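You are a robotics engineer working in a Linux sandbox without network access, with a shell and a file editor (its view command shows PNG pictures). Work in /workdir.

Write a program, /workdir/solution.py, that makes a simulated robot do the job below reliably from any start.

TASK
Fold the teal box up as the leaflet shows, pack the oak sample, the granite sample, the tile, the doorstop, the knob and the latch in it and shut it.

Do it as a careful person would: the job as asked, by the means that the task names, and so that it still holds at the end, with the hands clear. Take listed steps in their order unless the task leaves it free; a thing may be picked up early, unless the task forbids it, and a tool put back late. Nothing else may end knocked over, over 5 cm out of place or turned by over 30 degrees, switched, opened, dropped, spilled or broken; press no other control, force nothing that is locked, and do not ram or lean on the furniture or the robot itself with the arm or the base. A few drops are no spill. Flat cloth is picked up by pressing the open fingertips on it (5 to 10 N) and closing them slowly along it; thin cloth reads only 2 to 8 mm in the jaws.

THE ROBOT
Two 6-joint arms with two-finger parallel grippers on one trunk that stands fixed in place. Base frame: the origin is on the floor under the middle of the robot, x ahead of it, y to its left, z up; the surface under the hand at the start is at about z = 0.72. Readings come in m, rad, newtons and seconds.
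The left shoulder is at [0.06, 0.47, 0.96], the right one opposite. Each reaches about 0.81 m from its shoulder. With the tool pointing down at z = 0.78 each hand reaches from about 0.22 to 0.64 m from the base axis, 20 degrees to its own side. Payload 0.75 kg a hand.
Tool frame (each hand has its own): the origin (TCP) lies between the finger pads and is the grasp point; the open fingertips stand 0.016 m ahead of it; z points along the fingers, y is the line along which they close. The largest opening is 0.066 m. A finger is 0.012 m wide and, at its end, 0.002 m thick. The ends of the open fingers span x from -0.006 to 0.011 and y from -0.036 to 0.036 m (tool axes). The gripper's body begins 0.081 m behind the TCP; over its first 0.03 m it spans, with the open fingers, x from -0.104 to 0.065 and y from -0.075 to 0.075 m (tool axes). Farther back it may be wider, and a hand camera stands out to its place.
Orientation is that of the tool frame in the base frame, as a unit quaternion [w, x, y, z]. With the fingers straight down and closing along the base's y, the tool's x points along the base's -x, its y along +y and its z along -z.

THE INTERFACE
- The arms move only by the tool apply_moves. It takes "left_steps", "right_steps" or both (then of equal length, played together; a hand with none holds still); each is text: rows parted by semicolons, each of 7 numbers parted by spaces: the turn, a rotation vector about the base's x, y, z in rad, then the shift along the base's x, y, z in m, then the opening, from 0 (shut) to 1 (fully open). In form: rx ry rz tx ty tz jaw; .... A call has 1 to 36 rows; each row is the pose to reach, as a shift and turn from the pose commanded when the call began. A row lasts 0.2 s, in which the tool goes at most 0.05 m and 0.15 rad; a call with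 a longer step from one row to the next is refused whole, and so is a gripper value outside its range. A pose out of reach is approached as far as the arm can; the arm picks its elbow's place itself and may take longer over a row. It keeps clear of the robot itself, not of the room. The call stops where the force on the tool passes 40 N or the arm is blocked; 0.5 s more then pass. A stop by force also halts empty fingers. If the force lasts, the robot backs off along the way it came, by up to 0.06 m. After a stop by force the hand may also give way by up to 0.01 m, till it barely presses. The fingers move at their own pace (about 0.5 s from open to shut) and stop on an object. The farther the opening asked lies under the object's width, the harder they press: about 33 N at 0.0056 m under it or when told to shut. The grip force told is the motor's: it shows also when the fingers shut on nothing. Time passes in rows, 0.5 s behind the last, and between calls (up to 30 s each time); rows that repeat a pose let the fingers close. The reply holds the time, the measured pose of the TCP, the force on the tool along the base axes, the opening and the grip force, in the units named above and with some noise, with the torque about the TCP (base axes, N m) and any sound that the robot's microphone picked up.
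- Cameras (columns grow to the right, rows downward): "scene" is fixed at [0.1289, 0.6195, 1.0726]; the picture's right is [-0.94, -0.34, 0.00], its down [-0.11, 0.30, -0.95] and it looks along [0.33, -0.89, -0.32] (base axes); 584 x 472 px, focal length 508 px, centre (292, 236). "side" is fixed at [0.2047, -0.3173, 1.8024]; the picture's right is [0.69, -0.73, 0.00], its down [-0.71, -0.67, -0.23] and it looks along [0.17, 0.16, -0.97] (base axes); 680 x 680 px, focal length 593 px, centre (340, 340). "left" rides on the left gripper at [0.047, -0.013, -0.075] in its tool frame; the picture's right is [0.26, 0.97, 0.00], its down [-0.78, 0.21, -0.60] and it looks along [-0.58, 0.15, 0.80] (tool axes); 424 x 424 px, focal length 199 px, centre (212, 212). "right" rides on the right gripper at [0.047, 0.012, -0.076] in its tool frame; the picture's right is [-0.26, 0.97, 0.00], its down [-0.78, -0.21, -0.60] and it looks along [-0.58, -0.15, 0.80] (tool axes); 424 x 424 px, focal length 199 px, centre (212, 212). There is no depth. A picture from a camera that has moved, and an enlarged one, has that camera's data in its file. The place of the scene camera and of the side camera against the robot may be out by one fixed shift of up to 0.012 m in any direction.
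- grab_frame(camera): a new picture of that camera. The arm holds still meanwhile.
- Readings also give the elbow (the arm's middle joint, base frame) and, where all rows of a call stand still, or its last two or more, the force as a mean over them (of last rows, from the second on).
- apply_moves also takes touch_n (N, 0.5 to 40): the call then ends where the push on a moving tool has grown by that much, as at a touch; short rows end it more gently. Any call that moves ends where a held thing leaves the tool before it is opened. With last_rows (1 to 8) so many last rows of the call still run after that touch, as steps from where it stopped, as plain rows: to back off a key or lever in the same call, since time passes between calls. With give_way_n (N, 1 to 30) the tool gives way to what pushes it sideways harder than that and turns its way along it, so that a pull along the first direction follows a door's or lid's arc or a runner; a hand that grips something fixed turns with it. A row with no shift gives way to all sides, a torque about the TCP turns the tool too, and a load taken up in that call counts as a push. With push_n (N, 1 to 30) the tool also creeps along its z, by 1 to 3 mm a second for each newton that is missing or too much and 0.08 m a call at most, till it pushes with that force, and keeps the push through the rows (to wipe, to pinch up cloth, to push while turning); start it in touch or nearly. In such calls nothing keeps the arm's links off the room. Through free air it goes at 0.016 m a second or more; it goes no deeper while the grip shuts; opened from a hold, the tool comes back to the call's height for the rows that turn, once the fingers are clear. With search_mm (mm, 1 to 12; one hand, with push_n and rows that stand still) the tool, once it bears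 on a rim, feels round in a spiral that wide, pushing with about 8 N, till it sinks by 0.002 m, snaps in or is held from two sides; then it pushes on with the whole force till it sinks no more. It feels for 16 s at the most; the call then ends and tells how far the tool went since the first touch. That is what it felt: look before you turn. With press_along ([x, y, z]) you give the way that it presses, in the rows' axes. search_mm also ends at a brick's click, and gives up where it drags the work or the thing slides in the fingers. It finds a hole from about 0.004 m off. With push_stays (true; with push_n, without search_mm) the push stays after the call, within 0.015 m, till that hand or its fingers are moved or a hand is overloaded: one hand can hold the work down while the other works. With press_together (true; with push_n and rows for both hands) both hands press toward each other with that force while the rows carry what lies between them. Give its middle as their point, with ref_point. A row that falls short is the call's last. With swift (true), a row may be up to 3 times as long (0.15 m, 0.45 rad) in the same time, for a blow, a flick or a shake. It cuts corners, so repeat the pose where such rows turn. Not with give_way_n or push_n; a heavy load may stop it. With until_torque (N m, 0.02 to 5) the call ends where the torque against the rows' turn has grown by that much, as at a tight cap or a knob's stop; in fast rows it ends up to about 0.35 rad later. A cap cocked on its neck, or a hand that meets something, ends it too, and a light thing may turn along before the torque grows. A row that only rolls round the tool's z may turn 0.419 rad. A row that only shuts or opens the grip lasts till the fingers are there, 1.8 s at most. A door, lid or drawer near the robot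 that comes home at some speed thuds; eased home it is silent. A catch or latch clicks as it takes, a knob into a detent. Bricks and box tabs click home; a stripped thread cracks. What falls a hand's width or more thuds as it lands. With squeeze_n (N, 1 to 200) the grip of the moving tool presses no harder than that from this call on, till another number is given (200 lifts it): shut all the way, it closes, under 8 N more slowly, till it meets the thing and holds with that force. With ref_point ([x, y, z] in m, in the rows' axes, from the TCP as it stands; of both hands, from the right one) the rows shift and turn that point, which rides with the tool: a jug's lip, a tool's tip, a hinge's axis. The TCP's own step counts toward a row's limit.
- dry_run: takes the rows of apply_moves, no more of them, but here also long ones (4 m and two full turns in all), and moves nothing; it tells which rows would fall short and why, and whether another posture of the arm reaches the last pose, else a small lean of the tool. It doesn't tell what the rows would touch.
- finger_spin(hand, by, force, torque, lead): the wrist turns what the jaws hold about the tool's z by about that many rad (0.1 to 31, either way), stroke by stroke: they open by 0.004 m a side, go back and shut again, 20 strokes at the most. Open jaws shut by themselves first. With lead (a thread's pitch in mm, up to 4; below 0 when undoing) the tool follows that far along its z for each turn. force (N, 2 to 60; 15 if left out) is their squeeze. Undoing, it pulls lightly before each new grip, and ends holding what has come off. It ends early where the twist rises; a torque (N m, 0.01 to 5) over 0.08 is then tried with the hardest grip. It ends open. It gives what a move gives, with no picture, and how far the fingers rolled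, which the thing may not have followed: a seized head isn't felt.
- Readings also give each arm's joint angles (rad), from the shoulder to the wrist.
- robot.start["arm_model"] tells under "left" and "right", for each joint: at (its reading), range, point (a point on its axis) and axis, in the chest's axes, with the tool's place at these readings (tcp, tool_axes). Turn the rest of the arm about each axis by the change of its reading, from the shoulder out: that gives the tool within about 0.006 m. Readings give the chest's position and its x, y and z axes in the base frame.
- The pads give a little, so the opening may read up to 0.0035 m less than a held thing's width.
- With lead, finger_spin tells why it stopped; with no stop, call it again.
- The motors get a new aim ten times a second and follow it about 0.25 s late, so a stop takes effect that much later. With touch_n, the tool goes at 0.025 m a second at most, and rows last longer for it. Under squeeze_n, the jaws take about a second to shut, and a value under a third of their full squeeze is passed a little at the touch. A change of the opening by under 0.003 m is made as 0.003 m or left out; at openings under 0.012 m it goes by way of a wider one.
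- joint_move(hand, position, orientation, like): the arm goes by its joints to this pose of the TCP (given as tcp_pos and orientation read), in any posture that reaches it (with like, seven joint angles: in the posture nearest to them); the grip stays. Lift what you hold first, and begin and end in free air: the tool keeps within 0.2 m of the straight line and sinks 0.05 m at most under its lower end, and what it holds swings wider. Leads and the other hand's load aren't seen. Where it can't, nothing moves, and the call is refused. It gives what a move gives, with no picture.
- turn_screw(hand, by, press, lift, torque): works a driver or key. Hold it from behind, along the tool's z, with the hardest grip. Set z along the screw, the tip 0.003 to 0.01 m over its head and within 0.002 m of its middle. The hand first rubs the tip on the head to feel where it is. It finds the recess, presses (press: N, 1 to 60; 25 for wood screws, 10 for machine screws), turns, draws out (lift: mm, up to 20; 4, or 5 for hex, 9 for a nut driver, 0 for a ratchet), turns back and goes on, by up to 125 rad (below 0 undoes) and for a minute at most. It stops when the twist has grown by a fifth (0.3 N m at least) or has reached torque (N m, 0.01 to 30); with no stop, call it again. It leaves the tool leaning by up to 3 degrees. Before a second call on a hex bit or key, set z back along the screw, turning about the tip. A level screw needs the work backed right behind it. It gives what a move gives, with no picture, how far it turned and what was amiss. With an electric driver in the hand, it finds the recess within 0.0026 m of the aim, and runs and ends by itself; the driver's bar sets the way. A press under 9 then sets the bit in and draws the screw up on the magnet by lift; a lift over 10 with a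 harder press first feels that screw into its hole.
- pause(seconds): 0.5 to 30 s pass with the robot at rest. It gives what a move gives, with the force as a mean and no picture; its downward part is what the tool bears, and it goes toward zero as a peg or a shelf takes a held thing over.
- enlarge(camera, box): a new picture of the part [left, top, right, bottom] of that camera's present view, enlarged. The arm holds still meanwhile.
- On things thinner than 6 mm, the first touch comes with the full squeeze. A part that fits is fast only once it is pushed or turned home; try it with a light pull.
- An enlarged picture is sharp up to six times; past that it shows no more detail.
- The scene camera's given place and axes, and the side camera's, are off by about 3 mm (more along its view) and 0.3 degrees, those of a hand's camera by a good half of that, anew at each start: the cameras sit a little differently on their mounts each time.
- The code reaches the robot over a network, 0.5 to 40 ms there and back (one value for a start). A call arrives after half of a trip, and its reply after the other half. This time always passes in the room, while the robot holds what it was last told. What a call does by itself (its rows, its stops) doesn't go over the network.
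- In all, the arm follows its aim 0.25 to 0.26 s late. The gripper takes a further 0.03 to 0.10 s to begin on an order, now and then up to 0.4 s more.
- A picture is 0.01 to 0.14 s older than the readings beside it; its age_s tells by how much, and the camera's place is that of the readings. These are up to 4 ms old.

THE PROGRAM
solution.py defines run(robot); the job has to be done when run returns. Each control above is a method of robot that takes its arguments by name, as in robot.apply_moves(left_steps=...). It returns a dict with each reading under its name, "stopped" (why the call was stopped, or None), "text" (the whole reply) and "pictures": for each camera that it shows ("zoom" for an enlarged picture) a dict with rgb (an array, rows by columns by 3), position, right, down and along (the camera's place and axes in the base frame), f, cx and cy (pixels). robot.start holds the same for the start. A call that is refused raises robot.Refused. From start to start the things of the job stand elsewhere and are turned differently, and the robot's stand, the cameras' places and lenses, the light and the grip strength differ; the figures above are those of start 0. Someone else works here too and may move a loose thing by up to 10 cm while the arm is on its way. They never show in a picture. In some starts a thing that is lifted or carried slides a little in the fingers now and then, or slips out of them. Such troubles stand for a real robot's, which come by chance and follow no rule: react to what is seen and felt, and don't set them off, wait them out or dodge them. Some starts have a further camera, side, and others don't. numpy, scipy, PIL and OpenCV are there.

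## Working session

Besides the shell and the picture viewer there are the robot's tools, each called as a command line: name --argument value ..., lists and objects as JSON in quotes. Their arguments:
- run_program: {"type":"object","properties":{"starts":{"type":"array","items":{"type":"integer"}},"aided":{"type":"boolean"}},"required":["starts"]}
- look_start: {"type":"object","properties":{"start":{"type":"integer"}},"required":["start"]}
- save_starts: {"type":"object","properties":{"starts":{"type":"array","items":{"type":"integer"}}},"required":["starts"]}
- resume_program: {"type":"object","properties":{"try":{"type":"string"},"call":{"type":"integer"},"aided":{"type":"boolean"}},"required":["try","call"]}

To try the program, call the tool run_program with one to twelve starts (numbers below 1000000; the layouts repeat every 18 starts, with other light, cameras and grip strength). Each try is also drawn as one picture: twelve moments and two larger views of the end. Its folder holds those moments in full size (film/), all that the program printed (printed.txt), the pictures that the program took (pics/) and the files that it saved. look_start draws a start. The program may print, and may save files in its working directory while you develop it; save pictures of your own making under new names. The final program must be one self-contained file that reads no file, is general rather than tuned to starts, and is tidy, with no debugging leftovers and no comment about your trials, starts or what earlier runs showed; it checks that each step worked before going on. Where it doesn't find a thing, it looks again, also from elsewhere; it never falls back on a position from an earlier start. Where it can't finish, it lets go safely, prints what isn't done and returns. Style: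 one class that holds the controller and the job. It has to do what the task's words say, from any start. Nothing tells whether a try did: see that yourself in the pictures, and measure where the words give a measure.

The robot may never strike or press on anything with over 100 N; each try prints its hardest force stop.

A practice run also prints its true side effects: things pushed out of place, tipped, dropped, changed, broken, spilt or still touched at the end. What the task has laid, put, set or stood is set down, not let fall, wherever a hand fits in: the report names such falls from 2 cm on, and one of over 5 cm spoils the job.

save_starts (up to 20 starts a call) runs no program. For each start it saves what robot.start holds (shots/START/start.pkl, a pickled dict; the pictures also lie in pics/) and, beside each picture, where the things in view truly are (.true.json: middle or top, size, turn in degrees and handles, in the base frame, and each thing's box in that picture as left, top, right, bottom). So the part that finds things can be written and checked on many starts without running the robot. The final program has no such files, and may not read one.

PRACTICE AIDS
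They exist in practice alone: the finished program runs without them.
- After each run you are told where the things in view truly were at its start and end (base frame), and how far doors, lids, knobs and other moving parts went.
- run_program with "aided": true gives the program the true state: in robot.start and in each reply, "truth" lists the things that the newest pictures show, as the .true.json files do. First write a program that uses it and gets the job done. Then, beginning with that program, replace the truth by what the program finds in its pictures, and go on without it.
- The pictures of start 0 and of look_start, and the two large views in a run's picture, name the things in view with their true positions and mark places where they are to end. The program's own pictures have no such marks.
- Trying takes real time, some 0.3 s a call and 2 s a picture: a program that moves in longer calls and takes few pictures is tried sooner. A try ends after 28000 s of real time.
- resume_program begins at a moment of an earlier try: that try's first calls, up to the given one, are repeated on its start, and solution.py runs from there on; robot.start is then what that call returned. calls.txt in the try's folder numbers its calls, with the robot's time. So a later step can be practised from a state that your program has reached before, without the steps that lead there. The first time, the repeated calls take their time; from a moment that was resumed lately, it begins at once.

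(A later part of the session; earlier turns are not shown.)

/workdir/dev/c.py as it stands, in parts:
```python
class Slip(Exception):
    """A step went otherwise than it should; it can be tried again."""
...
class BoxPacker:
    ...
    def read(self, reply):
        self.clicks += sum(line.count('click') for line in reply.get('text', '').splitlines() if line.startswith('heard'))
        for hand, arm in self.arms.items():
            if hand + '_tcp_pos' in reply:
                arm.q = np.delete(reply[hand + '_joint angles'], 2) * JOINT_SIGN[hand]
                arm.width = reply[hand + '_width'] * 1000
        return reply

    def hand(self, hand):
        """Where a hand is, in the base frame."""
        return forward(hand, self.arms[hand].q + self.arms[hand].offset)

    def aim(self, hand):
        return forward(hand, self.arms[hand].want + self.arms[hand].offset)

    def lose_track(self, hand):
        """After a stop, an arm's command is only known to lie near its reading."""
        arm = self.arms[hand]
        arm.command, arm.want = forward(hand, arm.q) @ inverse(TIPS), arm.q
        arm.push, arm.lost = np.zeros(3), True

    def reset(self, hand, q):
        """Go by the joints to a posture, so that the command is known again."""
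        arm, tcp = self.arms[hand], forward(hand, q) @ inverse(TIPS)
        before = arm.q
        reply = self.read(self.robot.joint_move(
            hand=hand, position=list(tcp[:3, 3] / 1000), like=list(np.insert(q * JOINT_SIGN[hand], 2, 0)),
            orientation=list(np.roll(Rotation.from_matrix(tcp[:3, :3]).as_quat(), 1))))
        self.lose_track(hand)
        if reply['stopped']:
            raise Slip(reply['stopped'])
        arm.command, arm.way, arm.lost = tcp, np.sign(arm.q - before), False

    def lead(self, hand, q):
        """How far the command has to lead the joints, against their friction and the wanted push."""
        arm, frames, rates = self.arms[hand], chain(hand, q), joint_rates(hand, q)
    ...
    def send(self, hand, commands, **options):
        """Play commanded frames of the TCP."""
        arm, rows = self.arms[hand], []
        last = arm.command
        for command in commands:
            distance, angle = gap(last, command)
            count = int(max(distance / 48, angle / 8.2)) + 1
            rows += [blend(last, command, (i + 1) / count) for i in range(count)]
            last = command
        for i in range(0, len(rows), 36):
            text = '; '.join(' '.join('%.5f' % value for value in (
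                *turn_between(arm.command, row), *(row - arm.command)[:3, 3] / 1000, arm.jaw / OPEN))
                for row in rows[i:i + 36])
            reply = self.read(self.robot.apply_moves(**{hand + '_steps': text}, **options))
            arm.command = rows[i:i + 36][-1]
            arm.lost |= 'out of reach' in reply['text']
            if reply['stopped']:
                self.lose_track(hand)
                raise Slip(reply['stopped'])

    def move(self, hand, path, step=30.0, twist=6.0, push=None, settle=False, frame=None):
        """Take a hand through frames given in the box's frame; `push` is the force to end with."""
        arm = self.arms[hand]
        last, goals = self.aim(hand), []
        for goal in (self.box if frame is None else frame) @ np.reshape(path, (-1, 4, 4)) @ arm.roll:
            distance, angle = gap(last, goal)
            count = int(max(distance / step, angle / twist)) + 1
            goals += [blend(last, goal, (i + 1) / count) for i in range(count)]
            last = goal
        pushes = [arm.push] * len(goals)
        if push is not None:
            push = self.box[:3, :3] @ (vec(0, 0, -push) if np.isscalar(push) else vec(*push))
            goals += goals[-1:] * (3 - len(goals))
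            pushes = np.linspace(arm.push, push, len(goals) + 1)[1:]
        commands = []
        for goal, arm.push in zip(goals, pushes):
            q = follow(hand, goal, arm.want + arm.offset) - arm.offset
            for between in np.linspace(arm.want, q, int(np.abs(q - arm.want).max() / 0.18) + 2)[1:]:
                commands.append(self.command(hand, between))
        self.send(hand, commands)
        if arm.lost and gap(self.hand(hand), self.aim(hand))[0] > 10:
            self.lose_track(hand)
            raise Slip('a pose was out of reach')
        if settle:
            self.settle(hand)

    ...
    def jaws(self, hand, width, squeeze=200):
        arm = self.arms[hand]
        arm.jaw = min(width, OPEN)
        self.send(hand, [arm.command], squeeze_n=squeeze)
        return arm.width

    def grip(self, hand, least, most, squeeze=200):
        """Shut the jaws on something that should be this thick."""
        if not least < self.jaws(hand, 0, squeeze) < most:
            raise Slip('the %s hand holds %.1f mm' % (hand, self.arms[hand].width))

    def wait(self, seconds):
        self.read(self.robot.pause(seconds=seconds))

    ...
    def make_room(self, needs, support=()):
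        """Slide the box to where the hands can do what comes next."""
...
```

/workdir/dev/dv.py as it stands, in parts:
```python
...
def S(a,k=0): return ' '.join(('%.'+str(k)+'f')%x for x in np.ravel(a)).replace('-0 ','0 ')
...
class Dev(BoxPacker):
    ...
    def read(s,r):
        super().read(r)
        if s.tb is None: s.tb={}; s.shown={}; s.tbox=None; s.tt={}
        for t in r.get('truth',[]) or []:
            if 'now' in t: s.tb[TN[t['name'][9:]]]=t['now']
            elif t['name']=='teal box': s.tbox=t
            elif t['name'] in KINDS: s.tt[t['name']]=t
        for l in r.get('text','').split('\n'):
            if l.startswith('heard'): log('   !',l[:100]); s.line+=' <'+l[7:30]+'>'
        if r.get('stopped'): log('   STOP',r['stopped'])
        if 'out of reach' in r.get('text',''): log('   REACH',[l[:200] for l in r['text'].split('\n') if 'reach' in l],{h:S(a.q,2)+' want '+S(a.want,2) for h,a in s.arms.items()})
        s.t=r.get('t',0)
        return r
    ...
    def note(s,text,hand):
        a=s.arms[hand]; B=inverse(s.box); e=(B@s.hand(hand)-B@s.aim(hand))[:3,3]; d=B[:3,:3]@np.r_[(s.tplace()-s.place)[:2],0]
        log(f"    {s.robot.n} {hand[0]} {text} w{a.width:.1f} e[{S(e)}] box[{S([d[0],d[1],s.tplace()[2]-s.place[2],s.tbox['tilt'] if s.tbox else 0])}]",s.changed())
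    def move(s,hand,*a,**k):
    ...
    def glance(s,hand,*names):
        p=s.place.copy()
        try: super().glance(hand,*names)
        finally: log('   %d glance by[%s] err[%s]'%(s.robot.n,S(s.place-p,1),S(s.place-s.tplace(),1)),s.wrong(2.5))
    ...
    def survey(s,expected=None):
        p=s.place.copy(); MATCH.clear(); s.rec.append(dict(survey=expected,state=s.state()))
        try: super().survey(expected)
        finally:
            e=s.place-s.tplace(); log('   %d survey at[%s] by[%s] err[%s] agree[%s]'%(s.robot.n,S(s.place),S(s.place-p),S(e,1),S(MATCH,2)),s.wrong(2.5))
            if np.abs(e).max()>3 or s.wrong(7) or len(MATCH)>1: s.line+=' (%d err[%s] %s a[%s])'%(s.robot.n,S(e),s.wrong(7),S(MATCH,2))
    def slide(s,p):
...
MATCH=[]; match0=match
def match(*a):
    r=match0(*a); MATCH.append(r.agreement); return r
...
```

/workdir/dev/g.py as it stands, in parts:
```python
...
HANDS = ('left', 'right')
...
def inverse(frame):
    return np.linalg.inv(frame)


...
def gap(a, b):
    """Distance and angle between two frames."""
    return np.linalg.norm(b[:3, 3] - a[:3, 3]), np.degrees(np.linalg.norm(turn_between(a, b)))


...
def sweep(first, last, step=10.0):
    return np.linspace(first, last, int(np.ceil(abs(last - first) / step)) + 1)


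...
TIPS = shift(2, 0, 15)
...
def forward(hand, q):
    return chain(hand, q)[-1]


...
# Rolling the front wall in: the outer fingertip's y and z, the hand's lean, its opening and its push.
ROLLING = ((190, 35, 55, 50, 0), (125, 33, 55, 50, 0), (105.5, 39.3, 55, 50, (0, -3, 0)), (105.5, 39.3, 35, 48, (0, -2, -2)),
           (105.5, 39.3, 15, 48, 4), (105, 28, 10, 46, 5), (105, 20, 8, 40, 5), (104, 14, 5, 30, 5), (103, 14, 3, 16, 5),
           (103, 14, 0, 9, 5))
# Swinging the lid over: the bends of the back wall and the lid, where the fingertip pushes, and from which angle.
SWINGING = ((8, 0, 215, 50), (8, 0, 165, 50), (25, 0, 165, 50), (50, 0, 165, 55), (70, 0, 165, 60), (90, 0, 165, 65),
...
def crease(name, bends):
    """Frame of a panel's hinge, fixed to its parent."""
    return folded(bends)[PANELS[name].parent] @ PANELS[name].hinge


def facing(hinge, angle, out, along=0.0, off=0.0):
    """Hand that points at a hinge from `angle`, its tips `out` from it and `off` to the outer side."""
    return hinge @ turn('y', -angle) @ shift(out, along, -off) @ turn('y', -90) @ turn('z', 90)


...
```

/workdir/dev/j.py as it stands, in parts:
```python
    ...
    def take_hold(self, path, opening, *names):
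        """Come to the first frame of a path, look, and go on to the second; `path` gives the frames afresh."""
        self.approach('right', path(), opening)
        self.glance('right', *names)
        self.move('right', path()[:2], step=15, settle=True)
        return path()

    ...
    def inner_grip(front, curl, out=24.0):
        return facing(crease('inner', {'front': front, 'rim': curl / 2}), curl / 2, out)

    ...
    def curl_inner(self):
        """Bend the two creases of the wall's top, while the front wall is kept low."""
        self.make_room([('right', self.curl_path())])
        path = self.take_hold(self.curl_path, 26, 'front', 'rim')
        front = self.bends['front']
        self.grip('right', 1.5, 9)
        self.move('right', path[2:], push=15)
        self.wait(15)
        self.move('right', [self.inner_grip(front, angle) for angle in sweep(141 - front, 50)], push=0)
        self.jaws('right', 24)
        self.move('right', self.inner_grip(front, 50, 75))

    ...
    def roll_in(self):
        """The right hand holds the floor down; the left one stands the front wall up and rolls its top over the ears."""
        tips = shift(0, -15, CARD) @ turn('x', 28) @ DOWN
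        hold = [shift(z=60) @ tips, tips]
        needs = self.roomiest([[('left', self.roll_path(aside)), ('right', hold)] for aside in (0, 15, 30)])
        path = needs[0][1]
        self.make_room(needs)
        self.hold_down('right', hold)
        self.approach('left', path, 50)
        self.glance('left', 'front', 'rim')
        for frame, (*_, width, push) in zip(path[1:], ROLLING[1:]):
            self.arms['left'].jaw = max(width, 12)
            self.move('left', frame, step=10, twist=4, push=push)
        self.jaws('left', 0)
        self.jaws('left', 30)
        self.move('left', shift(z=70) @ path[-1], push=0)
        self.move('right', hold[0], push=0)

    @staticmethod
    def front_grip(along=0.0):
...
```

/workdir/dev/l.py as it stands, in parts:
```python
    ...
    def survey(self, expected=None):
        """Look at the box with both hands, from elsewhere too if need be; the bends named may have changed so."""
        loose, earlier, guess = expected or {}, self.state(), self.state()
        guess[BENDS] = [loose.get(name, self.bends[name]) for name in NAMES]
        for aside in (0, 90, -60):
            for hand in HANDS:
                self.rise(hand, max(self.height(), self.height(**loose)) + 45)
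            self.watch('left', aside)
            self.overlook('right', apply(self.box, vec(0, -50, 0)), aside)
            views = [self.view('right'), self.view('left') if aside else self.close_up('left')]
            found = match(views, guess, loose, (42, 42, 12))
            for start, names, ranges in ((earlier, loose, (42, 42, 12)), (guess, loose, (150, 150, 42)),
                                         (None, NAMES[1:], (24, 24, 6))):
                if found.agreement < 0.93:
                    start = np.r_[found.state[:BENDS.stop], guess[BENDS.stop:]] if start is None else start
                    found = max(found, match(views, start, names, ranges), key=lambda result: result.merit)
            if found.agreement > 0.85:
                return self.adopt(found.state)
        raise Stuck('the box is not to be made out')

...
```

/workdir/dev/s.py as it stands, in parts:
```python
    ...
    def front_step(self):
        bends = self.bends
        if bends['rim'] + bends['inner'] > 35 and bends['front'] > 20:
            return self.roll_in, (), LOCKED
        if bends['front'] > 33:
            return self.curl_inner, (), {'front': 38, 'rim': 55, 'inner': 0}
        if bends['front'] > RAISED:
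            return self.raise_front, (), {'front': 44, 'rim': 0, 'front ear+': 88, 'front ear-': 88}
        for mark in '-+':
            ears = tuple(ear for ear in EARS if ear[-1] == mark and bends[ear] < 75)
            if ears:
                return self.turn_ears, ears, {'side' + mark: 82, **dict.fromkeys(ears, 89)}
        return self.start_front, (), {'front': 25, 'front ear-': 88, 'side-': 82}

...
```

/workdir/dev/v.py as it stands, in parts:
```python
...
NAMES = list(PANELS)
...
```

```bash
cd /workdir/dev && sed -n '/== 309/,/== 381/p' ../runs/050*/full.txt | cut -c1-200; cat old/e24.py | head -80
```

```text
== 309 curl_inner 
   312 glance by[-0.0 0.6 0.3] err[-1.0 2.9 0.6] 
    315 r move w25.9 e[1 0 1] box[0 -3 -1 0] 
    316 r jaws 0 w1.9 e[2 2 3] box[0 -2 -1 0] 
    317 r move w1.9 e[-11 -4 -11] box[-6 -16 3 0] front 26 rim 11 inner 102
    318 r wait w1.9 e[-11 -4 -12] box[-6 -16 3 0] rim 9 inner 104
    319 r move w1.9 e[0 1 -0] box[-2 -7 0 0] front 41 rim 1 inner 57
    320 r jaws 24 w23.8 e[0 2 -0] box[-2 -7 0 0] 
    321 r move w23.8 e[-1 -1 1] box[-2 -7 0 0] 
   325 survey at[381 -287 17] by[0 -6 0] err[-0.0 0.5 -0.1] agree[0.99] front 38/41 rim 39/1 inner 20/57
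309 curl_inner  w1.9 (325 err[0 1 -0] rim 39/1 inner 20/57 a[0.99]) | front 41 inner 57
== 325 roll_in 
   328 glance by[0.3 0.4 -0.1] err[0.3 0.9 -0.2] front 38/41 rim 39/1 inner 20/57
    330 r move w25.9 e[0 1 0] box[-1 -1 0 0] 
    331 r jaws 0 w1.9 e[-1 0 1] box[0 -1 0 0] 
    332 r move w1.9 e[0 1 0] box[0 -1 0 0] 
    333 r move w1.9 e[-2 1 1] box[17 168 -24 0] 
    334 r move w1.9 e[-1 1 0] box[1 0 1 0] 
    335 r jaws 22 w21.9 e[0 3 -0] box[1 1 1 0] 
    336 r move w21.9 e[1 0 1] box[1 1 1 0] 
   341 survey at[350 -120 -7] by[0 0 1] err[-1.0 -0.5 -0.4] agree[0.99] front 38/41 rim 39/1 inner 20/57 be+ 92/90
    345 r move w0.0 e[-1 1 -0] box[1 1 0 0] 
    346 r move w0.0 e[-1 -1 1] box[1 1 0 0] 
   349 glance by[0.4 0.7 -0.1] err[-1.6 -0.9 -0.4] front 38/41 rim 36/1 inner 20/57
    350 l move w49.7 e[1 2 1] box[2 1 0 0] front 70 rim 2 inner 70
    351 l move w50.0 e[0 2 0] box[2 1 0 0] front 84 inner 62
    352 l move w47.0 e[0 0 -1] box[2 1 0 0] front 88 inner 78
    353 l move w47.0 e[0 3 -5] box[2 1 0 0] front 91 rim 7 inner 100
    354 l move w47.8 e[-1 -1 -0] box[2 1 0 0] fe- 90 front 89 inner 104
   STOP stopped in row 3 (left hand): the held thing left the tool; the commanded pose is now the measured one
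    355 l move w40.8 e[0 0 0] box[2 1 0 0] front 72 rim 1 inner 62
roll in did not work: stopped in row 3 (left hand): the held thing left the tool; the commanded pose is now the measured one
    356 l move w40.8 e[0 0 0] box[3 -1 0 0] front 57
    357 l move w40.8 e[0 0 0] box[3 -1 0 0] front 51
    358 l move w40.8 e[0 0 0] box[3 -1 0 0] 
    359 r move w0.0 e[5 10 17] box[2 -1 0 0] 
   365 survey at[353 -122 -8] by[2 -3 -0] err[0.7 -1.5 -0.5] agree[0.90 0.99] fe- 94/90 front 48/51 rim 17/1 inner 49/62
325 roll_in  w1.9 >[350 -120 -8] (341 err[-1 -1 -0] rim 39/1 inner 20/57 a[0.99]) (365 err[1 -2 -1] rim 17/1 inner 49/62 a[0.90 0.99]) | front 51 inner 62
== 365 roll_in 
    368 r move w0.0 e[3 12 16] box[-1 1 1 0] 
roll in did not work: the right hand met something on its way
    369 r move w0.0 e[4 11 17] box[-1 1 1 0] 
   373 survey at[353 -122 -8] by[1 0 0] err[1.3 -1.5 -0.5] agree[0.90 0.99] fe- 93/90 rim 11/1 inner 56/62
365 roll_in  (373 err[1 -2 -1] rim 11/1 a[0.90 0.99]) | 
== 373 roll_in 
    376 r move w0.0 e[5 11 17] box[-1 1 1 0] 
roll in did not work: the right hand met something on its way
    377 r move w0.0 e[4 10 17] box[-1 1 1 0] 
   381 survey at[354 -123 -8] by[0 -2 -0] err[1.5 -3.1 -0.5] agree[0.89 0.99] rim 14/1 inner 50/62
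373 roll_in  (381 err[2 -3 -1] rim 14/1 inner 50/62 a[0.89 0.99]) | 
== 381 roll_in 
class X(Dev):
    @staticmethod
    def rolling(y, z, lean, width, aside):
        """The outer fingertip at (y, z), the hand leaning outward and to the near side."""
        return facing(shift(0, y, z) @ turn('y', -aside) @ turn('z', 90), 90 - lean, 0, off=-width / 2)
    def keys(s):
        f=s.bends['front']; on=lambda a,r=38:(101.5+r*np.cos(np.radians(a))+2*np.sin(np.radians(a)),1.5+r*np.sin(np.radians(a))-2*np.cos(np.radians(a)))
        return [(190,35,55,50),(125,33,55,50),(*on(87),55,50),(*on(87),35,48),(*on(87),15,48),(105,28,10,46),(105,20,8,40),(104,14,5,30),(103,14,3,16),(103,14,0,9)]
    def roll(s):
        anchor=shift(0,-15,CARD)@turn('x',28)@DOWN
        apath=[shift(z=60)@anchor,anchor]
        best=None
        for aside in (0,15,30):
            path=[s.rolling(*k,aside) for k in s.keys()]
            needs=[('left',path),('right',apath)]
            p=s.best_place(needs); r=s.room_for(p[None],needs,())[0]
            if best is None or r>best[0]+8: best=(r,aside,path,needs)
        r,aside,path,needs=best; print('aside',aside)
        s.make_room(needs)
        s.approach('right',apath,0); s.move('right',shift(z=8)@anchor,settle=True); s.move('right',anchor,push=(0,0,-15)); s.note('anchor')
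        s.approach('left',path,50); s.look()
        pushes=[0,0,(0,-3,0),(0,-2,-2),(0,0,-4),(0,0,-5),(0,0,-5),(0,0,-5),(0,0,-5),(0,0,-5)]
        for k,frame,push in list(zip(s.keys(),path,pushes))[1:]:
            s.arms['left'].jaw=k[3] if k[3]>10 else 0
            ok=s.move('left',frame,step=10,twist=4,push=push); s.note(str(np.round(k)),'left')
            if k[2] in(35,10,5,0): s.snap(P=(0,80,40),half=120)
            if not ok: break
        s.jaws('left',0); s.note('shut','left'); s.snap('left')
        s.jaws('left',30); s.note('open','left')
        s.move('left',shift(z=70)@path[-1],push=0); s.move('right',apath[0],push=0); s.look()
def run(robot):
    b=X(robot); b.begin({'front ear-': 87, 'side-': 82.8, 'back ear-': 90, 'front ear+': 87.9, 'side+': 81.9,'back ear+':90,'front':37.8,'rim':55.2})
    b.roll(); b.end()
```

```bash
cd /workdir && cat runs/037*/printed.txt | cut -c1-220; cat runs/036*/printed.txt | cut -c1-220 | tail -30; cat runs/038*/printed.txt | cut -c1-200 | head -20
```

```text
place [ 350. -100.  -16.] room 32 (here -43)
place [ 330. -160.    8.] room 30 (here -46)
place [ 330. -180.   -8.] room 30 (here -53)
aside 0
place [ 350. -100.  -16.] room 32 (here -43)
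[look] w19.7 e[-0 -2 -1] F[-0 0 -3] box[-1 -0 0 0 0] {}
[anchor] w0.0 e[0 1 0] F[-3 -5 21] box[-0 1 -0 0 0] {}
[look] w0.0 e[ 0 0 -1] F[-3 -7 22] box[-0 1 -0 0 0] {}
[[125 33 55 50]] w49.7 e[4 4 0] F[-5 3 2] box[ 0 0 -0 0 0] {front 65.0, rim 70.6}
[[105 39 55 50]] w50.2 e[ 5 6 -1] F[-6 6 3] box[ 0 0 -0 0 0] {front 78.5, rim 62.4, inner 1.6}
[[105 39 35 48]] w47.3 e[6 2 2] F[-4 4 4] box[ 0 0 -0 0 0] {fear- 99.8, side- 83.3, fear+ 101.3, side+ 82.8, front 87.2, rim 71.8, inner 4.2}
[[105 39 15 48]] w47.5 e[6 2 2] F[-4 3 5] box[ 0 0 -0 0 0] {fear- 105.9, side- 90.7, fear+ 107.8, side+ 90.9, front 90.8, rim 89.1, inner 7.1}
[[105 28 10 46]] w46.4 e[ 6 2 14] F[-12 12 21] box[ 0 0 -0 0 0] {rim 87.8, inner 13.0}
[[105 20  8 40]] w40.8 e[ 7 -3 23] F[-15 14 28] box[ 0 0 -0 0 0] {fear+ 106.5, rim 85.4, inner 18.1}
[[104 14  5 30]] w30.2 e[ 2 -1 1] F[-0 -1 5] box[ 0 0 -0 0 0] {fear- 89.5, fear+ 89.5, front 88.6, rim 97.5, inner 55.2}
[[103 14  3 16]] w23.2 e[ 2 -5 1] F[-3 1 3] box[ 0 0 -0 0 0] {rim 95.0, inner 65.0}
[[103 14  0  9]] w8.4 e[ 2 -1 2] F[-4 4 9] box[ 0 0 -0 0 0] {side- 88.4, side+ 88.4, front 89.9, rim 72.1, inner 108.1}
[shut] w8.4 e[ 2 -1 2] F[ 0 -0 9] box[ 0 0 -0 0 0] {}
[open] w30.5 e[ 1 -0 1] F[ 4 -3 1] box[ 0 0 -0 0 0] {rim 79.1, inner 100.0}
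[look] w0.0 e[-1 0 -0] F[-0 -1 -3] box[-0 -2 -0 0 0] {rim 80.4, inner 98.6}
END  {'front ear-': 89.6, 'side-': 88.7, 'back ear-': 90.0, 'front ear+': 89.6, 'side+': 88.7, 'back ear+': 89.9, 'front': 89.5, 'rim': 80.4, 'inner': 98.6}
place [ 350. -100.  -16.] room 30 (here -52)
place [ 330. -160.    8.] room 30 (here -45)
place [ 340. -180.   -8.] room 28 (here -52)
aside 0
place [ 350. -100.  -16.] room 30 (here -52)
[look] w19.7 e[-0 1 -1] F[ 0 0 -3] box[-0 -3 0 1 0] {}
[anchor] w0.0 e[-1 -1 -1] F[ -4 -11 24] box[-0 1 -0 0 0] {}
[look] w0.0 e[-1 -0 -0] F[-3 -9 25] box[-0 1 -0 0 0] {}
[[131 26 55 45]] w44.6 e[ 6 6 -2] F[-5 4 3] box[ 0 0 -0 0 0] {front 83.7, rim 14.1}
[[118 36 52 45]] w44.6 e[ 8 -6 13] F[-1 4 -3] box[ 0 0 -0 0 0] {fear- 106.1, fear+ 105.2, front 92.6, rim 24.0, inner 6.6}
[[103 40 45 45]] w45.1 e[ 8 -8 16] F[-1 8 -2] box[ 0 0 -0 0 0] {side- 72.2, fear+ 149.0, side+ 72.2, front 102.3}
[[103 40 25 48]] w48.6 e[ 9 -11 17] F[-3 8 9] box[ 0 0 -0 0 0] {side- 67.3, fear+ 151.1, side+ 67.3, front 105.9, rim 36.1, inner 11.5}
[[103 30 12 48]] w48.1 e[ 8 -15 25] F[-3 8 22] box[ 0 0 -0 0 0] {fear- 152.6, side- 63.2, fear+ 152.7, side+ 63.2, front 108.9, rim 46.5}
[[104 20  8 42]] w42.7 e[ 2 -9 5] F[ 1 0 10] box[ 0 0 -0 0 0] {fear- 171.9, side- 53.5, fear+ 171.9, side+ 53.5, front 116.1, rim 96.1, inner 10.4}
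[[104 14  5 30]] w33.2 e[ 1 -9 12] F[-7 6 22] box[ 0 0 -0 0 0] {side- 61.7, side+ 61.8, front 108.8, rim 118.3, inner 4.1}
[[103 14  3 16]] w25.9 e[ 1 -10 16] F[-10  8 25] box[ 0 0 -0 0 0] {fear- 170.4, side- 64.2, fear+ 170.4, side+ 64.5, front 101.5, rim 131.8, inner 0.2}
[[103 14  0  9]] w23.8 e[ 1 -12 16] F[-10  7 23] box[ 0 0 -0 0 0] {front 98.8, rim 136.5, inner -1.2}
[shut] w23.8 e[ 1 -12 16] F[-10  8 22] box[ 0 0 -0 0 0] {}
[open] w30.2 e[-4 -9 2] F[-2 -1 7] box[-0 1 -0 0 0] {fear- 165.4, fear+ 165.5, front 86.3, rim 142.4, inner 7.4}
[look] w0.0 e[-1 1 -0] F[-1 -1 -4] box[-1 -0 0 0 0] {fear- 100.5, side- 66.8, fear+ 100.6, side+ 67.2, front 61.8, rim 79.6, inner 1.3}
END  {'front ear-': 100.5, 'side-': 66.8, 'back ear-': 90.0, 'front ear+': 100.6, 'side+': 67.2, 'back ear+': 89.9, 'front': 61.8, 'rim': 79.6, 'inner': 1.3}
place [ 348. -101.  -16.] room 24 (here 24)
place [ 410. -100.    0.] room 19 (here -36)
   ! heard: click, click
[grip] w8.4 e[1 1 4] F[ 1 3 -0] box[-0 1 0 0 0] {inner 100.1}
[tilted] w8.9 e[ 3 0 -0] F[1 2 6] box[ -2 -89 98  1 74] {back 74.3}
[down] w8.4 e[-1 2 4] F[-3 -8 4] box[-4 1 -0 -1 0] {}
[look] w30.5 e[1 1 4] F[-0 1 -3] box[-3 3 -0 -1 0] {inner 98.2}
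   ! left hand out of reach, approached as far as the arm can: row 12 (row 12: the arm would meet the other arm; short by 0.016 m and 0.017 rad)
   ! left hand out of reach, approached as far as the arm can: row 3 (row 3: the arm would meet the other arm; short by 0.029 m and 0.017 rad)
   ! left hand out of reach, approached as far as the arm can: row 1 (row 1: the arm would meet the other arm; short by 0.011 m and 0.017 rad)
   ! left hand out of reach, approached as far as the arm can: row 1 (row 1: the arm would meet the other arm; short by 0.009 m and 0.017 rad)
   ! left hand out of reach, approached as far as the arm can: row 1 (row 1: the arm would meet the other arm; short by 0.009 m and 0.0 rad)
   ! left hand out of reach, approached as far as the arm can: row 1 (row 1: the arm would meet the other arm; short by 0.004 m and 0.0 rad)
[held at -28] w0.0 e[ 29 91 314] F[ 5 -4 1] box[ 0 0 -0 0 0] {}
[look] w30.5 e[ 3 1 11] F[ 2 4 -0] box[ 0 0 -0 0 0] {}
wing+ [ 59. -10. -25.]
   ! right hand out of reach, approached as far as the arm can: row 1 (row 1: the arm would meet the other arm; short by 0.043 m and 0.0 rad)
   ! right hand out of reach, approached as far as the arm can: row 1 (row 1: the arm would meet the other arm; short by 0.038 m and 0.035 rad)
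[grip] w0.0 e[-1 0 -1] F[-3 -3 0] box[ 0 0 -0 0 0] {back 16.1, lid -3.2}
[over] w0.0 e[0 1 2] F[6 3 1] box[ 0 0 -0 0 0] {}
```

```bash
cd /workdir && ls runs/050*/film runs/050*/pics | head -80; grep -n "35[3-5]" runs/050*/calls.txt | cut -c1-300 | head
```

```text
runs/050_start6/film:
00_135s.png
01_159s.png
02_184s.png
03_232s.png
04_267s.png
05_331s.png
06_370s.png
07_445s.png
08_496s.png
09_597s.png
10_663s.png
11_773s.png

runs/050_start6/pics:
318_zoom.json
318_zoom.png
321_right.json
321_right.png
333_right.json
333_right.png
334_zoom.json
334_zoom.png
338_right.json
338_right.png
352_right.json
352_right.png
353_zoom.json
353_zoom.png
356_right.json
356_right.png
369_right.json
369_right.png
370_zoom.json
370_zoom.png
373_right.json
373_right.png
385_right.json
385_right.png
386_zoom.json
386_zoom.png
395_left.json
395_left.png
410_right.json
410_right.png
411_zoom.json
411_zoom.png
419_right.json
419_right.png
420_zoom.json
420_zoom.png
427_right.json
427_right.png
428_zoom.json
428_zoom.png
435_right.json
435_right.png
436_zoom.json
436_zoom.png
176:176 353.6 s apply_moves
177:177 354.7 s apply_moves
353:353 709.0 s apply_moves
354:354 710.1 s apply_moves
355:355 711.5 s apply_moves
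```

```bash
cd /workdir && grep -l "curl" dev/old/*.py; for r in 032 033 034 035; do echo "== $r"; grep -i -n "rim\|inner" runs/$r*/printed.txt | cut -c1-200 | head -12; done; grep -n -A22 "def curl" dev/old/e2[1-3].py | cut -c1-200 | head -70
```

```text
dev/old/e23.py
dev/old/j.py
== 032
== 033
== 034
29:[STOP stopped in row 3 (right hand): the force on the tool passed its limit at 52 N (the readings are from] w21.6 e[12 -3 14] F[-1 -1 5] box[-7 -3 2 -3 1] {fear- 88.7, front -5.8, rim 2.0, inner 2.
30:[ear over] w0.0 e[2 3 3] F[ 4 2 -3] box[-6 -4 0 -4 0] {front -1.1, rim 0.6, inner 0.4, bear- 7.2}
== 035
18:[flap grip] w2.7 e[ 1 -1 1] F[-4 -4 5] box[ 0 -6 0 0 0] {inner 7.0, rim 18.3, front 16.7}
19:[front up] w2.4 e[1 7 8] F[ 2 3 10] box[ -1 -18 -0  0  0] {fear- 87.0, side- 81.2, inner 3.4, rim 28.3, front 77.8}
20:[look] w30.0 e[-1 1 0] F[ 0 0 -4] box[ -2 -12  0  0  0] {inner 1.1, rim 12.7, front 43.7}
22:[curled] w1.9 e[-9 -6 -9] F[ 2 -0 4] box[-6 -5 0 2 0] {inner 11.7, rim 100.7, front 26.8}
23:[look] w23.8 e[0 0 1] F[-0 -0 -3] box[-2 -1 0 0 0] {inner 0.5, rim 55.2, front 37.8}
25:[roll] w65.9 e[-5 -4 -6] F[1 2 4] box[0 0 0 0 0] {rim 67.0, front 31.0}
26:[roll] w65.9 e[-5 -3 -4] F[ 3 3 -2] box[0 0 0 0 0] {inner 2.6, rim 76.4, front 38.8}
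27:[roll] w65.9 e[-5 -1 -3] F[ 3 3 -1] box[0 0 0 0 0] {inner 4.2, rim 87.8, front 46.3}
28:[roll] w65.6 e[-3 2 -1] F[-3 -0 7] box[ 1 -2 -0 0 0] {fear- 102.5, side- 83.9, fear+ 103.0, side+ 83.7, inner 5.7, rim 97.3, front 63.3}
29:[roll] w65.6 e[-2 5 7] F[-9 -2 24] box[ 1 -2 -0 0 0] {fear- 108.9, side- 87.8, fear+ 109.4, side+ 87.8, inner 7.4, rim 98.8, front 67.6}
30:[STOP stopped in row 3 (right hand): the force on the tool passed its limit at 40 N (the readings are from] w65.9 e[-3 11 16] F[0 1 7] box[ 1 -2 -0 0 0] {inner 10.0, rim 96.9}
34:[STOP stopped in row 10 (right hand): the force on the tool passed its limit at 44 N (the readings are fro] w28.1 e[ 1 35 35] F[-1 -1 7] box[ 4 11 -0 -1 0] {fear- 104.5, fear+ 105.2, rim 98.5, fron
```

```bash
cd /workdir/dev && cat > sub.py <<'E'
def sub(f,a,b):
    f='/workdir/dev/'+f; s=open(f).read(); assert s.count(a)>=1,(f,a); open(f,'w').write(s.replace(a,b))
E
python3 - <<'E'
from sub import sub
sub('g.py',"""(105.5, 39.3, 35, 48, (0, -2, -2)),
           (105.5, 39.3, 15, 48, 4), (105, 28, 10, 46, 5), (105, 20, 8, 40, 5), (104, 14, 5, 30, 5), (103, 14, 3, 16, 5),
           (103, 14, 0, 9, 5))""","""(105.5, 39.3, 35, 43, (0, -2, -2)),
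           (105.5, 36, 15, 43, 4), (105, 27, 10, 36, 5), (105, 22, 8, 29, 5), (104, 19, 5, 20, 5), (103, 16, 3, 12, 5),
           (103, 14, 0, 9, 5))""")
sub('c.py',"""            if reply['stopped']:
                self.lose_track(hand)
                raise Slip(reply['stopped'])

    def move""","""            if reply['stopped']:
                for either in HANDS:
                    self.lose_track(either)
                raise Slip(reply['stopped'])

    def move""")
sub('j.py',"""            self.move('left', frame, step=10, twist=4, push=push)
""","""            try:
                self.move('left', frame, step=10, twist=4, push=push)
            except Slip as trouble:  # the card giving way counts as a thing that leaves the fingers
                if 'left the tool' not in str(trouble):
                    raise
                self.move('right', tips, push=15)
""")
sub('j.py',"self.glance('left', 'front', 'rim')","self.glance('left', 'front', 'inner')")
sub('j.py',"self.take_hold(self.curl_path, 26, 'front', 'rim')","self.take_hold(self.curl_path, 26, 'front', 'inner')")
sub('j.py',"facing(crease('inner', {'front': front, 'rim': curl / 2}), curl / 2, out)","facing(crease('inner', {'front': front}), curl, out)")
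sub('j.py','"""Bend the two creases of the wall\'s top, while the front wall is kept low."""','"""Bend the inner wall\'s crease, while the front wall is kept low."""')
sub('s.py',"{'front': 38, 'rim': 55, 'inner': 0}","{'front': 41, 'inner': 57}")
sub('s.py',"{'front': 44, 'rim': 0,","{'front': 47, 'rim': 0,")
sub('l.py',"""            found = match(views, guess, loose, (42, 42, 12))
            for start, names, ranges in ((earlier, loose, (42, 42, 12)), (guess, loose, (150, 150, 42)),
                                         (None, NAMES[1:], (24, 24, 6))):
""","""            found = max((match(views, start, loose, (42, 42, 12)) for start in (guess, earlier)),
                        key=lambda result: result.merit)
            for start, names, ranges in ((guess, loose, (150, 150, 42)), (None, NAMES[1:], (24, 24, 6))):
""")
sub('dv.py',"len(MATCH)>1","len(MATCH)>2")
E
./mk dev "" 050 309
```

```text
(no output)
```

resume_program --try "runs/050_start6" --call 309 --aided true

```text
start 6: the program ran to its end; ended at 884 s after 151 calls; force stops 0; side effects: none; picture: runs/051_start6/film.png
truly, at the start (base frame, m): teal box middle [0.447, -0.156, 0.721], turned -170.0 degrees; oak sample middle [0.268, 0.173, 0.729], turned -67.0 degrees; teal box inside top [0.447, -0.158, 0.723], turned -170.0 degrees; granite sample middle [0.565, 0.218, 0.729], turned -100.0 degrees; tile middle [0.437, 0.289, 0.729], turned 39.0 degrees; doorstop middle [0.36, 0.123, 0.731], turned -65.0 degrees; knob middle [0.588, 0.107, 0.731], turned -72.0 degrees; latch middle [0.464, 0.148, 0.73], turned 172.0 degrees; teal box right front ear middle [0.306, -0.051, 0.721], turned to -0.0 degrees (shut 90.0, open 0.0); teal box right side middle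 [0.327, -0.177, 0.721], turned to 0.0 degrees (shut 90.0, open 0.0); teal box front wall middle [0.425, -0.032, 0.721], turned to -0.0 degrees (shut 90.0, open 0.0); teal box wall top middle [0.421, -0.004, 0.721], turned to -0.0 degrees (shut 90.0, open 0.0); teal box inner wall middle [0.416, 0.023, 0.721], turned to 0.0 degrees (shut 90.0, open 0.0); teal box right back ear middle [0.349, -0.301, 0.721], turned to 0.0 degrees (shut 90.0, open 0.0); teal box back wall middle [0.468, -0.281, 0.721], turned to -0.0 degrees (shut 90.0, open 0.0); teal box left front ear middle [0.544, -0.01, 0.721], turned to -0.0 degrees (shut 90.0, open 0.0)
truly, at the end (base frame, m): teal box middle [0.353, -0.121, 0.721], turned 172.0 degrees; oak sample middle [0.268, 0.173, 0.729], turned -67.0 degrees; teal box inside top [0.353, -0.122, 0.723], turned 172.0 degrees; granite sample middle [0.565, 0.218, 0.729], turned -100.0 degrees; tile middle [0.437, 0.289, 0.729], turned 39.0 degrees; doorstop middle [0.36, 0.123, 0.731], turned -65.0 degrees; knob middle [0.588, 0.107, 0.731], turned -72.0 degrees; latch middle [0.464, 0.148, 0.73], turned 172.0 degrees; teal box lid middle [0.32, -0.366, 0.722], turned to -0.0 degrees (shut 90.0, open 0.0); teal box lid flap middle [0.305, -0.481, 0.722], turned to 0.0 degrees (shut 90.0, open 0.0); teal box right lid wing middle [0.21, -0.354, 0.722], turned to 0.4 degrees (shut 90.0, open 0.0); teal box left lid wing middle [0.43, -0.384, 0.722], turned to 0.2 degrees (shut 90.0, open 0.0); teal box right back ear middle [0.268, -0.208, 0.749], turned to 90.5 degrees (shut 90.0, open 0.0); teal box back wall middle [0.336, -0.246, 0.722], turned to 0.0 degrees (shut 90.0, open 0.0); teal box left back ear middle [0.411, -0.227, 0.749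], turned to 89.7 degrees (shut 90.0, open 0.0); teal box right side middle [0.254, -0.108, 0.746], turned to 82.9 degrees (shut 90.0, open 0.0)
truly, parts that move: teal box right front ear turns from 90 (shut) to 0 (open) degrees: -0 at the start, -0 to 94.1 on the way, 89.2 at the end; teal box right side turns from 90 (shut) to 0 (open) degrees: 0 at the start, 0 to 87.2 on the way, 82.9 at the end; teal box front wall turns from 90 (shut) to 0 (open) degrees: -0 at the start, -0 to 90.6 on the way, 52.2 at the end; teal box wall top turns from 90 (shut) to 0 (open) degrees: -0 at the start, -0 to 58.1 on the way, 30.8 at the end; teal box inner wall turns from 90 (shut) to 0 (open) degrees: 0 at the start, 0 to 123.8 on the way, 72.2 at the end; teal box right back ear turns from 90 (shut) to 0 (open) degrees: 0 at the start, 0 to 90.5 on the way, 90.5 at the end; teal box back wall turns from 90 (shut) to 0 (open) degrees: -0 at the start, -0.3 to 0.1 on the way, 0 at the end; teal box left front ear turns from 90 (shut) to 0 (open) degrees: -0 at the start, -0 to 91.8 on the way, 89.2 at the end
309 curl_inner  w1.9 | front 41 inner 56
325 roll_in  w1.9 >[350 -120 -8] (342 err[-1 0 -0] rim 8/1 a[0.92 0.92 0.92 0.97]) w13.5 (370 err[1 -2 -0] inner 79/71 a[0.95 0.99]) | fe- 89 front 52 rim 20 inner 71
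370 roll_in  w8.1 (398 err[0 -3 -0] rim 18/29 inner 88/72 a[0.91 0.99]) | rim 29
roll in did not work: a pose was out of reach
398 roll_in  w8.1 (429 err[1 -3 0] rim 15/30 inner 92/72 a[0.94 0.99]) | 
roll in did not work: a pose was out of reach
429 roll_in  w8.1 (458 err[0 -1 0] rim 9/31 inner 96/72 a[0.93 1.00]) | 
Not done (roll in keeps failing): the box is neither folded up nor shut; not packed: oak sample, granite sample, tile, doorstop, knob, latch.
END calls 460 t 884 cpu 33 {}
```

```bash
cd /workdir/dev && sed -n '/== 309/,/== 429/p' ../runs/051*/full.txt | grep -v "33[0-9] r" | cut -c1-330
```

```text
== 309 curl_inner 
   312 glance by[-0.2 1.2 0.3] err[-1.1 3.5 0.6] 
    315 r move w25.9 e[0 0 -0] box[0 -4 -1 0] 
    316 r jaws 0 w1.9 e[0 0 -0] box[0 -4 -1 0] front 45
    317 r move w1.9 e[-11 -5 -11] box[-4 -13 2 0] front 26 rim 11 inner 102
    318 r wait w1.9 e[-12 -5 -12] box[-5 -14 2 0] rim 9 inner 105
    319 r move w1.9 e[-1 3 0] box[-1 -3 0 1] front 41 rim 1 inner 56
    320 r jaws 24 w23.8 e[-1 2 0] box[0 -4 0 0] 
    321 r move w23.8 e[-1 0 0] box[0 -4 0 0] 
   325 survey at[382 -284 17] by[1 -3 0] err[-0.4 0.1 -0.3] agree[0.98 0.98] inner 53/56
309 curl_inner  w1.9 | front 41 inner 56
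== 325 roll_in 
   328 glance by[0.1 0.6 -0.1] err[-0.2 0.6 -0.4] inner 53/56
   342 survey at[351 -119 -7] by[1 1 1] err[-1.0 -0.5 -0.4] agree[0.92 0.92 0.92 0.97] rim 8/1 inner 50/56 w- -2/0 be+ 93/90
    347 r move w0.0 e[0 0 -2] box[1 1 0 0] 
    348 r move w0.0 e[1 1 1] box[2 2 -1 0] 
   351 glance by[0.3 0.7 -0.1] err[-1.6 -0.8 -0.6] rim 8/1 inner 48/56 w- -2/0 be+ 92/90
    352 l move w49.7 e[0 1 -1] box[2 1 1 0] front 71 rim 3 inner 72
    353 l move w50.0 e[1 2 -2] box[2 1 1 0] front 84 inner 62
    354 l move w43.2 e[1 0 0] box[2 1 1 0] front 88 rim 4 inner 80
    355 l move w43.2 e[2 2 -0] box[2 1 1 0] front 91 rim 8 inner 101
    356 l move w35.9 e[2 -1 7] box[2 1 1 0] fe- 91 rim 12 inner 108
    357 l move w31.3 e[2 -2 10] box[2 1 1 0] inner 114 s+ 83
    358 l move w26.2 e[2 -3 14] box[2 1 1 0] s- 84 rim 20 inner 117
    359 l move w22.1 e[2 -5 17] box[2 1 1 0] rim 25 inner 118 s+ 85
    360 l move w18.1 e[2 -4 16] box[2 1 1 0] s- 86 rim 34 inner 121
    361 l jaws 0 w13.5 e[2 -2 14] box[2 1 1 0] rim 43 inner 124 s+ 87
    362 l jaws 30 w30.8 e[-2 -2 -1] box[1 2 1 0] rim 38
    363 l move w30.2 e[0 -1 -0] box[1 2 1 0] fe- 89 s- 83 front 52 rim 20 inner 71 s+ 84
    364 r move w0.0 e[-1 2 -1] box[1 1 1 0] 
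   370 survey at[353 -120 -7] by[1 -1 0] err[0.6 -1.5 -0.4] agree[0.95 0.99] fe- 94/89 front 49/52 rim 16/20 inner 79/71 w- -2/0 be+ 92/90
325 roll_in  w1.9 >[350 -120 -8] (342 err[-1 0 -0] rim 8/1 a[0.92 0.92 0.92 0.97]) w13.5 (370 err[1 -2 -0] inner 79/71 a[0.95 0.99]) | fe- 89 front 52 rim 20 inner 71
== 370 roll_in 
    375 r move w0.0 e[-2 -3 -2] box[-1 1 0 0] 
    376 r move w0.0 e[1 0 2] box[1 3 0 0] 
   379 glance by[-0.0 1.2 -0.0] err[-1.4 -2.3 -0.4] fe- 94/89 front 47/51 rim 15/20 inner 78/71 w- -2/0 be+ 92/90
    380 l move w50.0 e[0 1 -0] box[1 2 0 0] front 56
    381 l move w50.5 e[2 3 -1] box[1 2 0 0] front 84
    382 l move w43.5 e[2 3 -1] box[1 2 0 0] 
    383 l move w43.5 e[0 3 -3] box[1 2 0 0] rim 24 inner 93
    384 l move w36.7 e[-2 1 -4] box[1 2 0 0] front 88 rim 28 inner 107 s+ 86
    385 l move w29.2 e[-2 1 -2] box[1 2 0 0] front 89 rim 32 inner 114
    386 l move w20.8 e[-1 1 -0] box[1 2 0 0] rim 40 inner 119
    387 l move w13.5 e[0 1 2] box[2 3 0 0] rim 48 inner 122 s+ 87
    388 l move w11.1 e[1 2 -2] box[2 3 0 0] rim 53
    389 l jaws 0 w8.1 e[0 2 -2] box[2 3 0 0] rim 58
    390 l jaws 30 w30.2 e[-1 1 -2] box[2 3 0 0] rim 48 inner 116
    391 l move w30.0 e[1 -2 4] box[2 3 0 0] front 52 rim 29 inner 72 s+ 84
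    392 r move w0.0 e[-1 -1 -0] box[1 1 0 0] 
   398 survey at[354 -120 -7] by[2 -2 0] err[0.3 -3.4 -0.3] agree[0.91 0.99] fe- 94/89 front 49/52 rim 18/29 inner 88/72 fe+ 92/89 w- -2/0 be+ 92/90
370 roll_in  w8.1 (398 err[0 -3 -0] rim 18/29 inner 88/72 a[0.91 0.99]) | rim 29
== 398 roll_in 
    403 r move w0.0 e[-1 -1 -2] box[-1 3 0 0] 
    404 r move w0.0 e[0 -2 1] box[-1 3 0 0] 
   407 glance by[0.0 1.0 -0.1] err[0.3 -2.4 -0.4] fe- 94/89 front 48/52 rim 18/29 inner 86/72 fe+ 92/89 w- -2/0 be+ 92/90
    408 l move w50.2 e[0 1 -0] box[0 2 0 0] front 55
    409 l move w50.2 e[1 2 -1] box[0 3 0 0] front 87
    410 l move w43.5 e[2 4 -3] box[0 3 0 0] fe- 92 front 84 fe+ 92
    411 l move w43.5 e[2 4 -4] box[0 3 0 0] fe- 94 front 85 rim 31 inner 84
    412 l move w36.5 e[-2 1 -5] box[0 3 0 0] fe- 89 front 88 rim 36 inner 100 fe+ 89
   STOP stopped in row 3 (left hand): the held thing left the tool; the commanded pose is now the measured one
    413 l move w28.4 e[0 0 0] box[0 3 0 0] rim 40 inner 107 s+ 86
    414 r move w0.0 e[2 -1 1] box[0 3 0 0] 
    415 l move w21.1 e[0 1 2] box[0 3 0 0] rim 45 inner 112
    416 l move w13.0 e[0 2 5] box[1 3 -1 0] front 90 rim 49 inner 121 s+ 88
    417 l move w12.7 e[0 0 7] box[1 3 -1 0] 
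    418 l jaws 0 w8.1 e[1 2 6] box[1 3 -1 0] rim 57
    419 l jaws 30 w30.2 e[0 1 6] box[1 3 -1 0] rim 47 inner 112
    420 l move w30.0 e[0 0 0] box[1 3 -1 0] front 52 rim 30 inner 72 s+ 84
roll in did not work: a pose was out of reach
    421 l move w30.0 e[0 0 0] box[1 3 -1 0] 
    422 r move w0.0 e[1 1 6] box[1 1 -1 0] 
   429 survey at[356 -121 -8] by[2 -1 -0] err[1.3 -2.8 0.3] agree[0.94 0.99] fe- 94/89 front 49/52 rim 15/30 inner 92/72 fe+ 92/89 w- -3/0 be+ 92/90
398 roll_in  w8.1 (429 err[1 -3 0] rim 15/30 inner 92/72 a[0.94 0.99]) | 
== 429 roll_in 
```

```bash
cd /workdir/dev && python3 - <<'E'
from sub import sub
s=open('j.py').read()
a=s.index("    @staticmethod\n    def inner_grip"); b=s.index("    @staticmethod\n    def roll_path")
new='''    @staticmethod
    def rim_grip(front, rim, out=1.3):
        """The fingertips lie on the narrow rim, and the fingers keep the inner wall in line with it."""
        return facing(crease('rim', {'front': front}), rim, out)

    def curl_path(self):
        front, rim = self.bends['front'], self.bends['rim']
        return [self.rim_grip(front, rim, 85), self.rim_grip(front - 1, rim)] \\
            + [self.rim_grip(front - 6, angle) for angle in sweep(rim, 146 - front)]

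    def curl_rim(self):
        """Bend the crease at the front wall's top, while the wall is kept low."""
        self.make_room([('right', self.curl_path())])
        path = self.take_hold(self.curl_path, 26, 'front')
        front = self.bends['front']
        self.grip('right', 1.5, 9)
        self.move('right', path[2:], push=5)
        self.wait(10)
        self.move('right', [self.rim_grip(front - 3, angle) for angle in sweep(141 - front, 50)], push=0)
        self.jaws('right', 24)
        self.move('right', self.rim_grip(front - 3, 50, 85))

'''
open('j.py','w').write(s[:a]+new+s[b:])
sub('s.py',"self.curl_inner, (), {'front': 41, 'inner': 57}","self.curl_rim, (), {'front': 43, 'rim': 52}")
sub('j.py',"self.glance('left', 'front', 'inner')","self.glance('left', 'front', 'rim')")
s=open('g.py').read()
a=s.index("ROLLING = ("); b=s.index("# Swinging the lid")
open('g.py','w').write(s[:a]+'''ROLLING = ((190, 35, 55, 50, 0), (125, 33, 55, 50, 0), (105.5, 39.3, 55, 50, (0, -3, 0)), (105.5, 39.3, 35, 47, (0, -2, -2)),
           (105.5, 39.3, 15, 47, 4), (105, 28, 10, 44, 5), (105, 20, 8, 39, 5), (104, 14, 5, 30, 5), (103, 14, 3, 16, 5),
           (103, 14, 0, 9, 5))
'''+s[b:])
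sub('c.py',"""        if arm.lost and gap(self.hand(hand), self.aim(hand))[0] > 10:
            self.lose_track(hand)
            raise Slip('a pose was out of reach')
""","")
sub('c.py',"""            arm.lost |= 'out of reach' in reply['text']
""","""            if 'out of reach' in reply['text']:
                arm.lost, short = True, gap(forward(hand, arm.q) @ inverse(TIPS), arm.command)[0] > 20
                if short:
                    self.lose_track(hand)
                    raise Slip('a pose was out of reach')
""")
sub('dv.py','''        s.t=r.get('t',0)''','''        s.t=r.get('t',0); s.F={h:r.get(h+'_force',(0,0,0)) for h in HANDS}''')
sub('dv.py',"e[{S(e)}] box","e[{S(e)}] F[{S(B[:3,:3]@s.F[hand])}] box")
E
grep -n "def travel" -A18 c.py | tail -5; grep -rh "out of reach" ../runs/04[5-9]*/full.txt | cut -c1-400 | head -5
```

```text
189-        self.glide(hand, path[1:])
190-        if arm.lost or np.abs(arm.q - arm.want).max() > 0.4:
191-            self.reset(hand, arm.want)
192-
193-    def choose_posture(self, hand, path, rolls):
stand side did not work: a pose was out of reach
stand side did not work: a pose was out of reach
stand side did not work: a pose was out of reach
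looking did not work: a pose was out of reach
tip ear did not work: a pose was out of reach
```

```bash
cd /workdir/dev && python3 - <<'E'
from sub import sub
sub('c.py',"""            if 'out of reach' in reply['text']:
                arm.lost, short = True, gap(forward(hand, arm.q) @ inverse(TIPS), arm.command)[0] > 20
                if short:
                    self.lose_track(hand)
                    raise Slip('a pose was out of reach')
""","""            short |= 'out of reach' in reply['text']
""")
sub('c.py',"""                raise Slip(reply['stopped'])

    def move""","""                raise Slip(reply['stopped'])
        arm.lost |= short
        return short

    def move""")
sub('c.py','''"""Play commanded frames of the TCP."""
        arm, rows = self.arms[hand], []''','''"""Play commanded frames of the TCP; tells whether one of them was out of reach."""
        arm, rows, short = self.arms[hand], [], False''')
sub('c.py',"""        self.send(hand, commands)
        if settle""","""        if self.send(hand, commands) and gap(self.hand(hand), self.aim(hand))[0] > 10:
            self.lose_track(hand)
            raise Slip('a pose was out of reach')
        if settle""")
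E
./mk dev "start_back" 050 309
```

```text
(no output)
```

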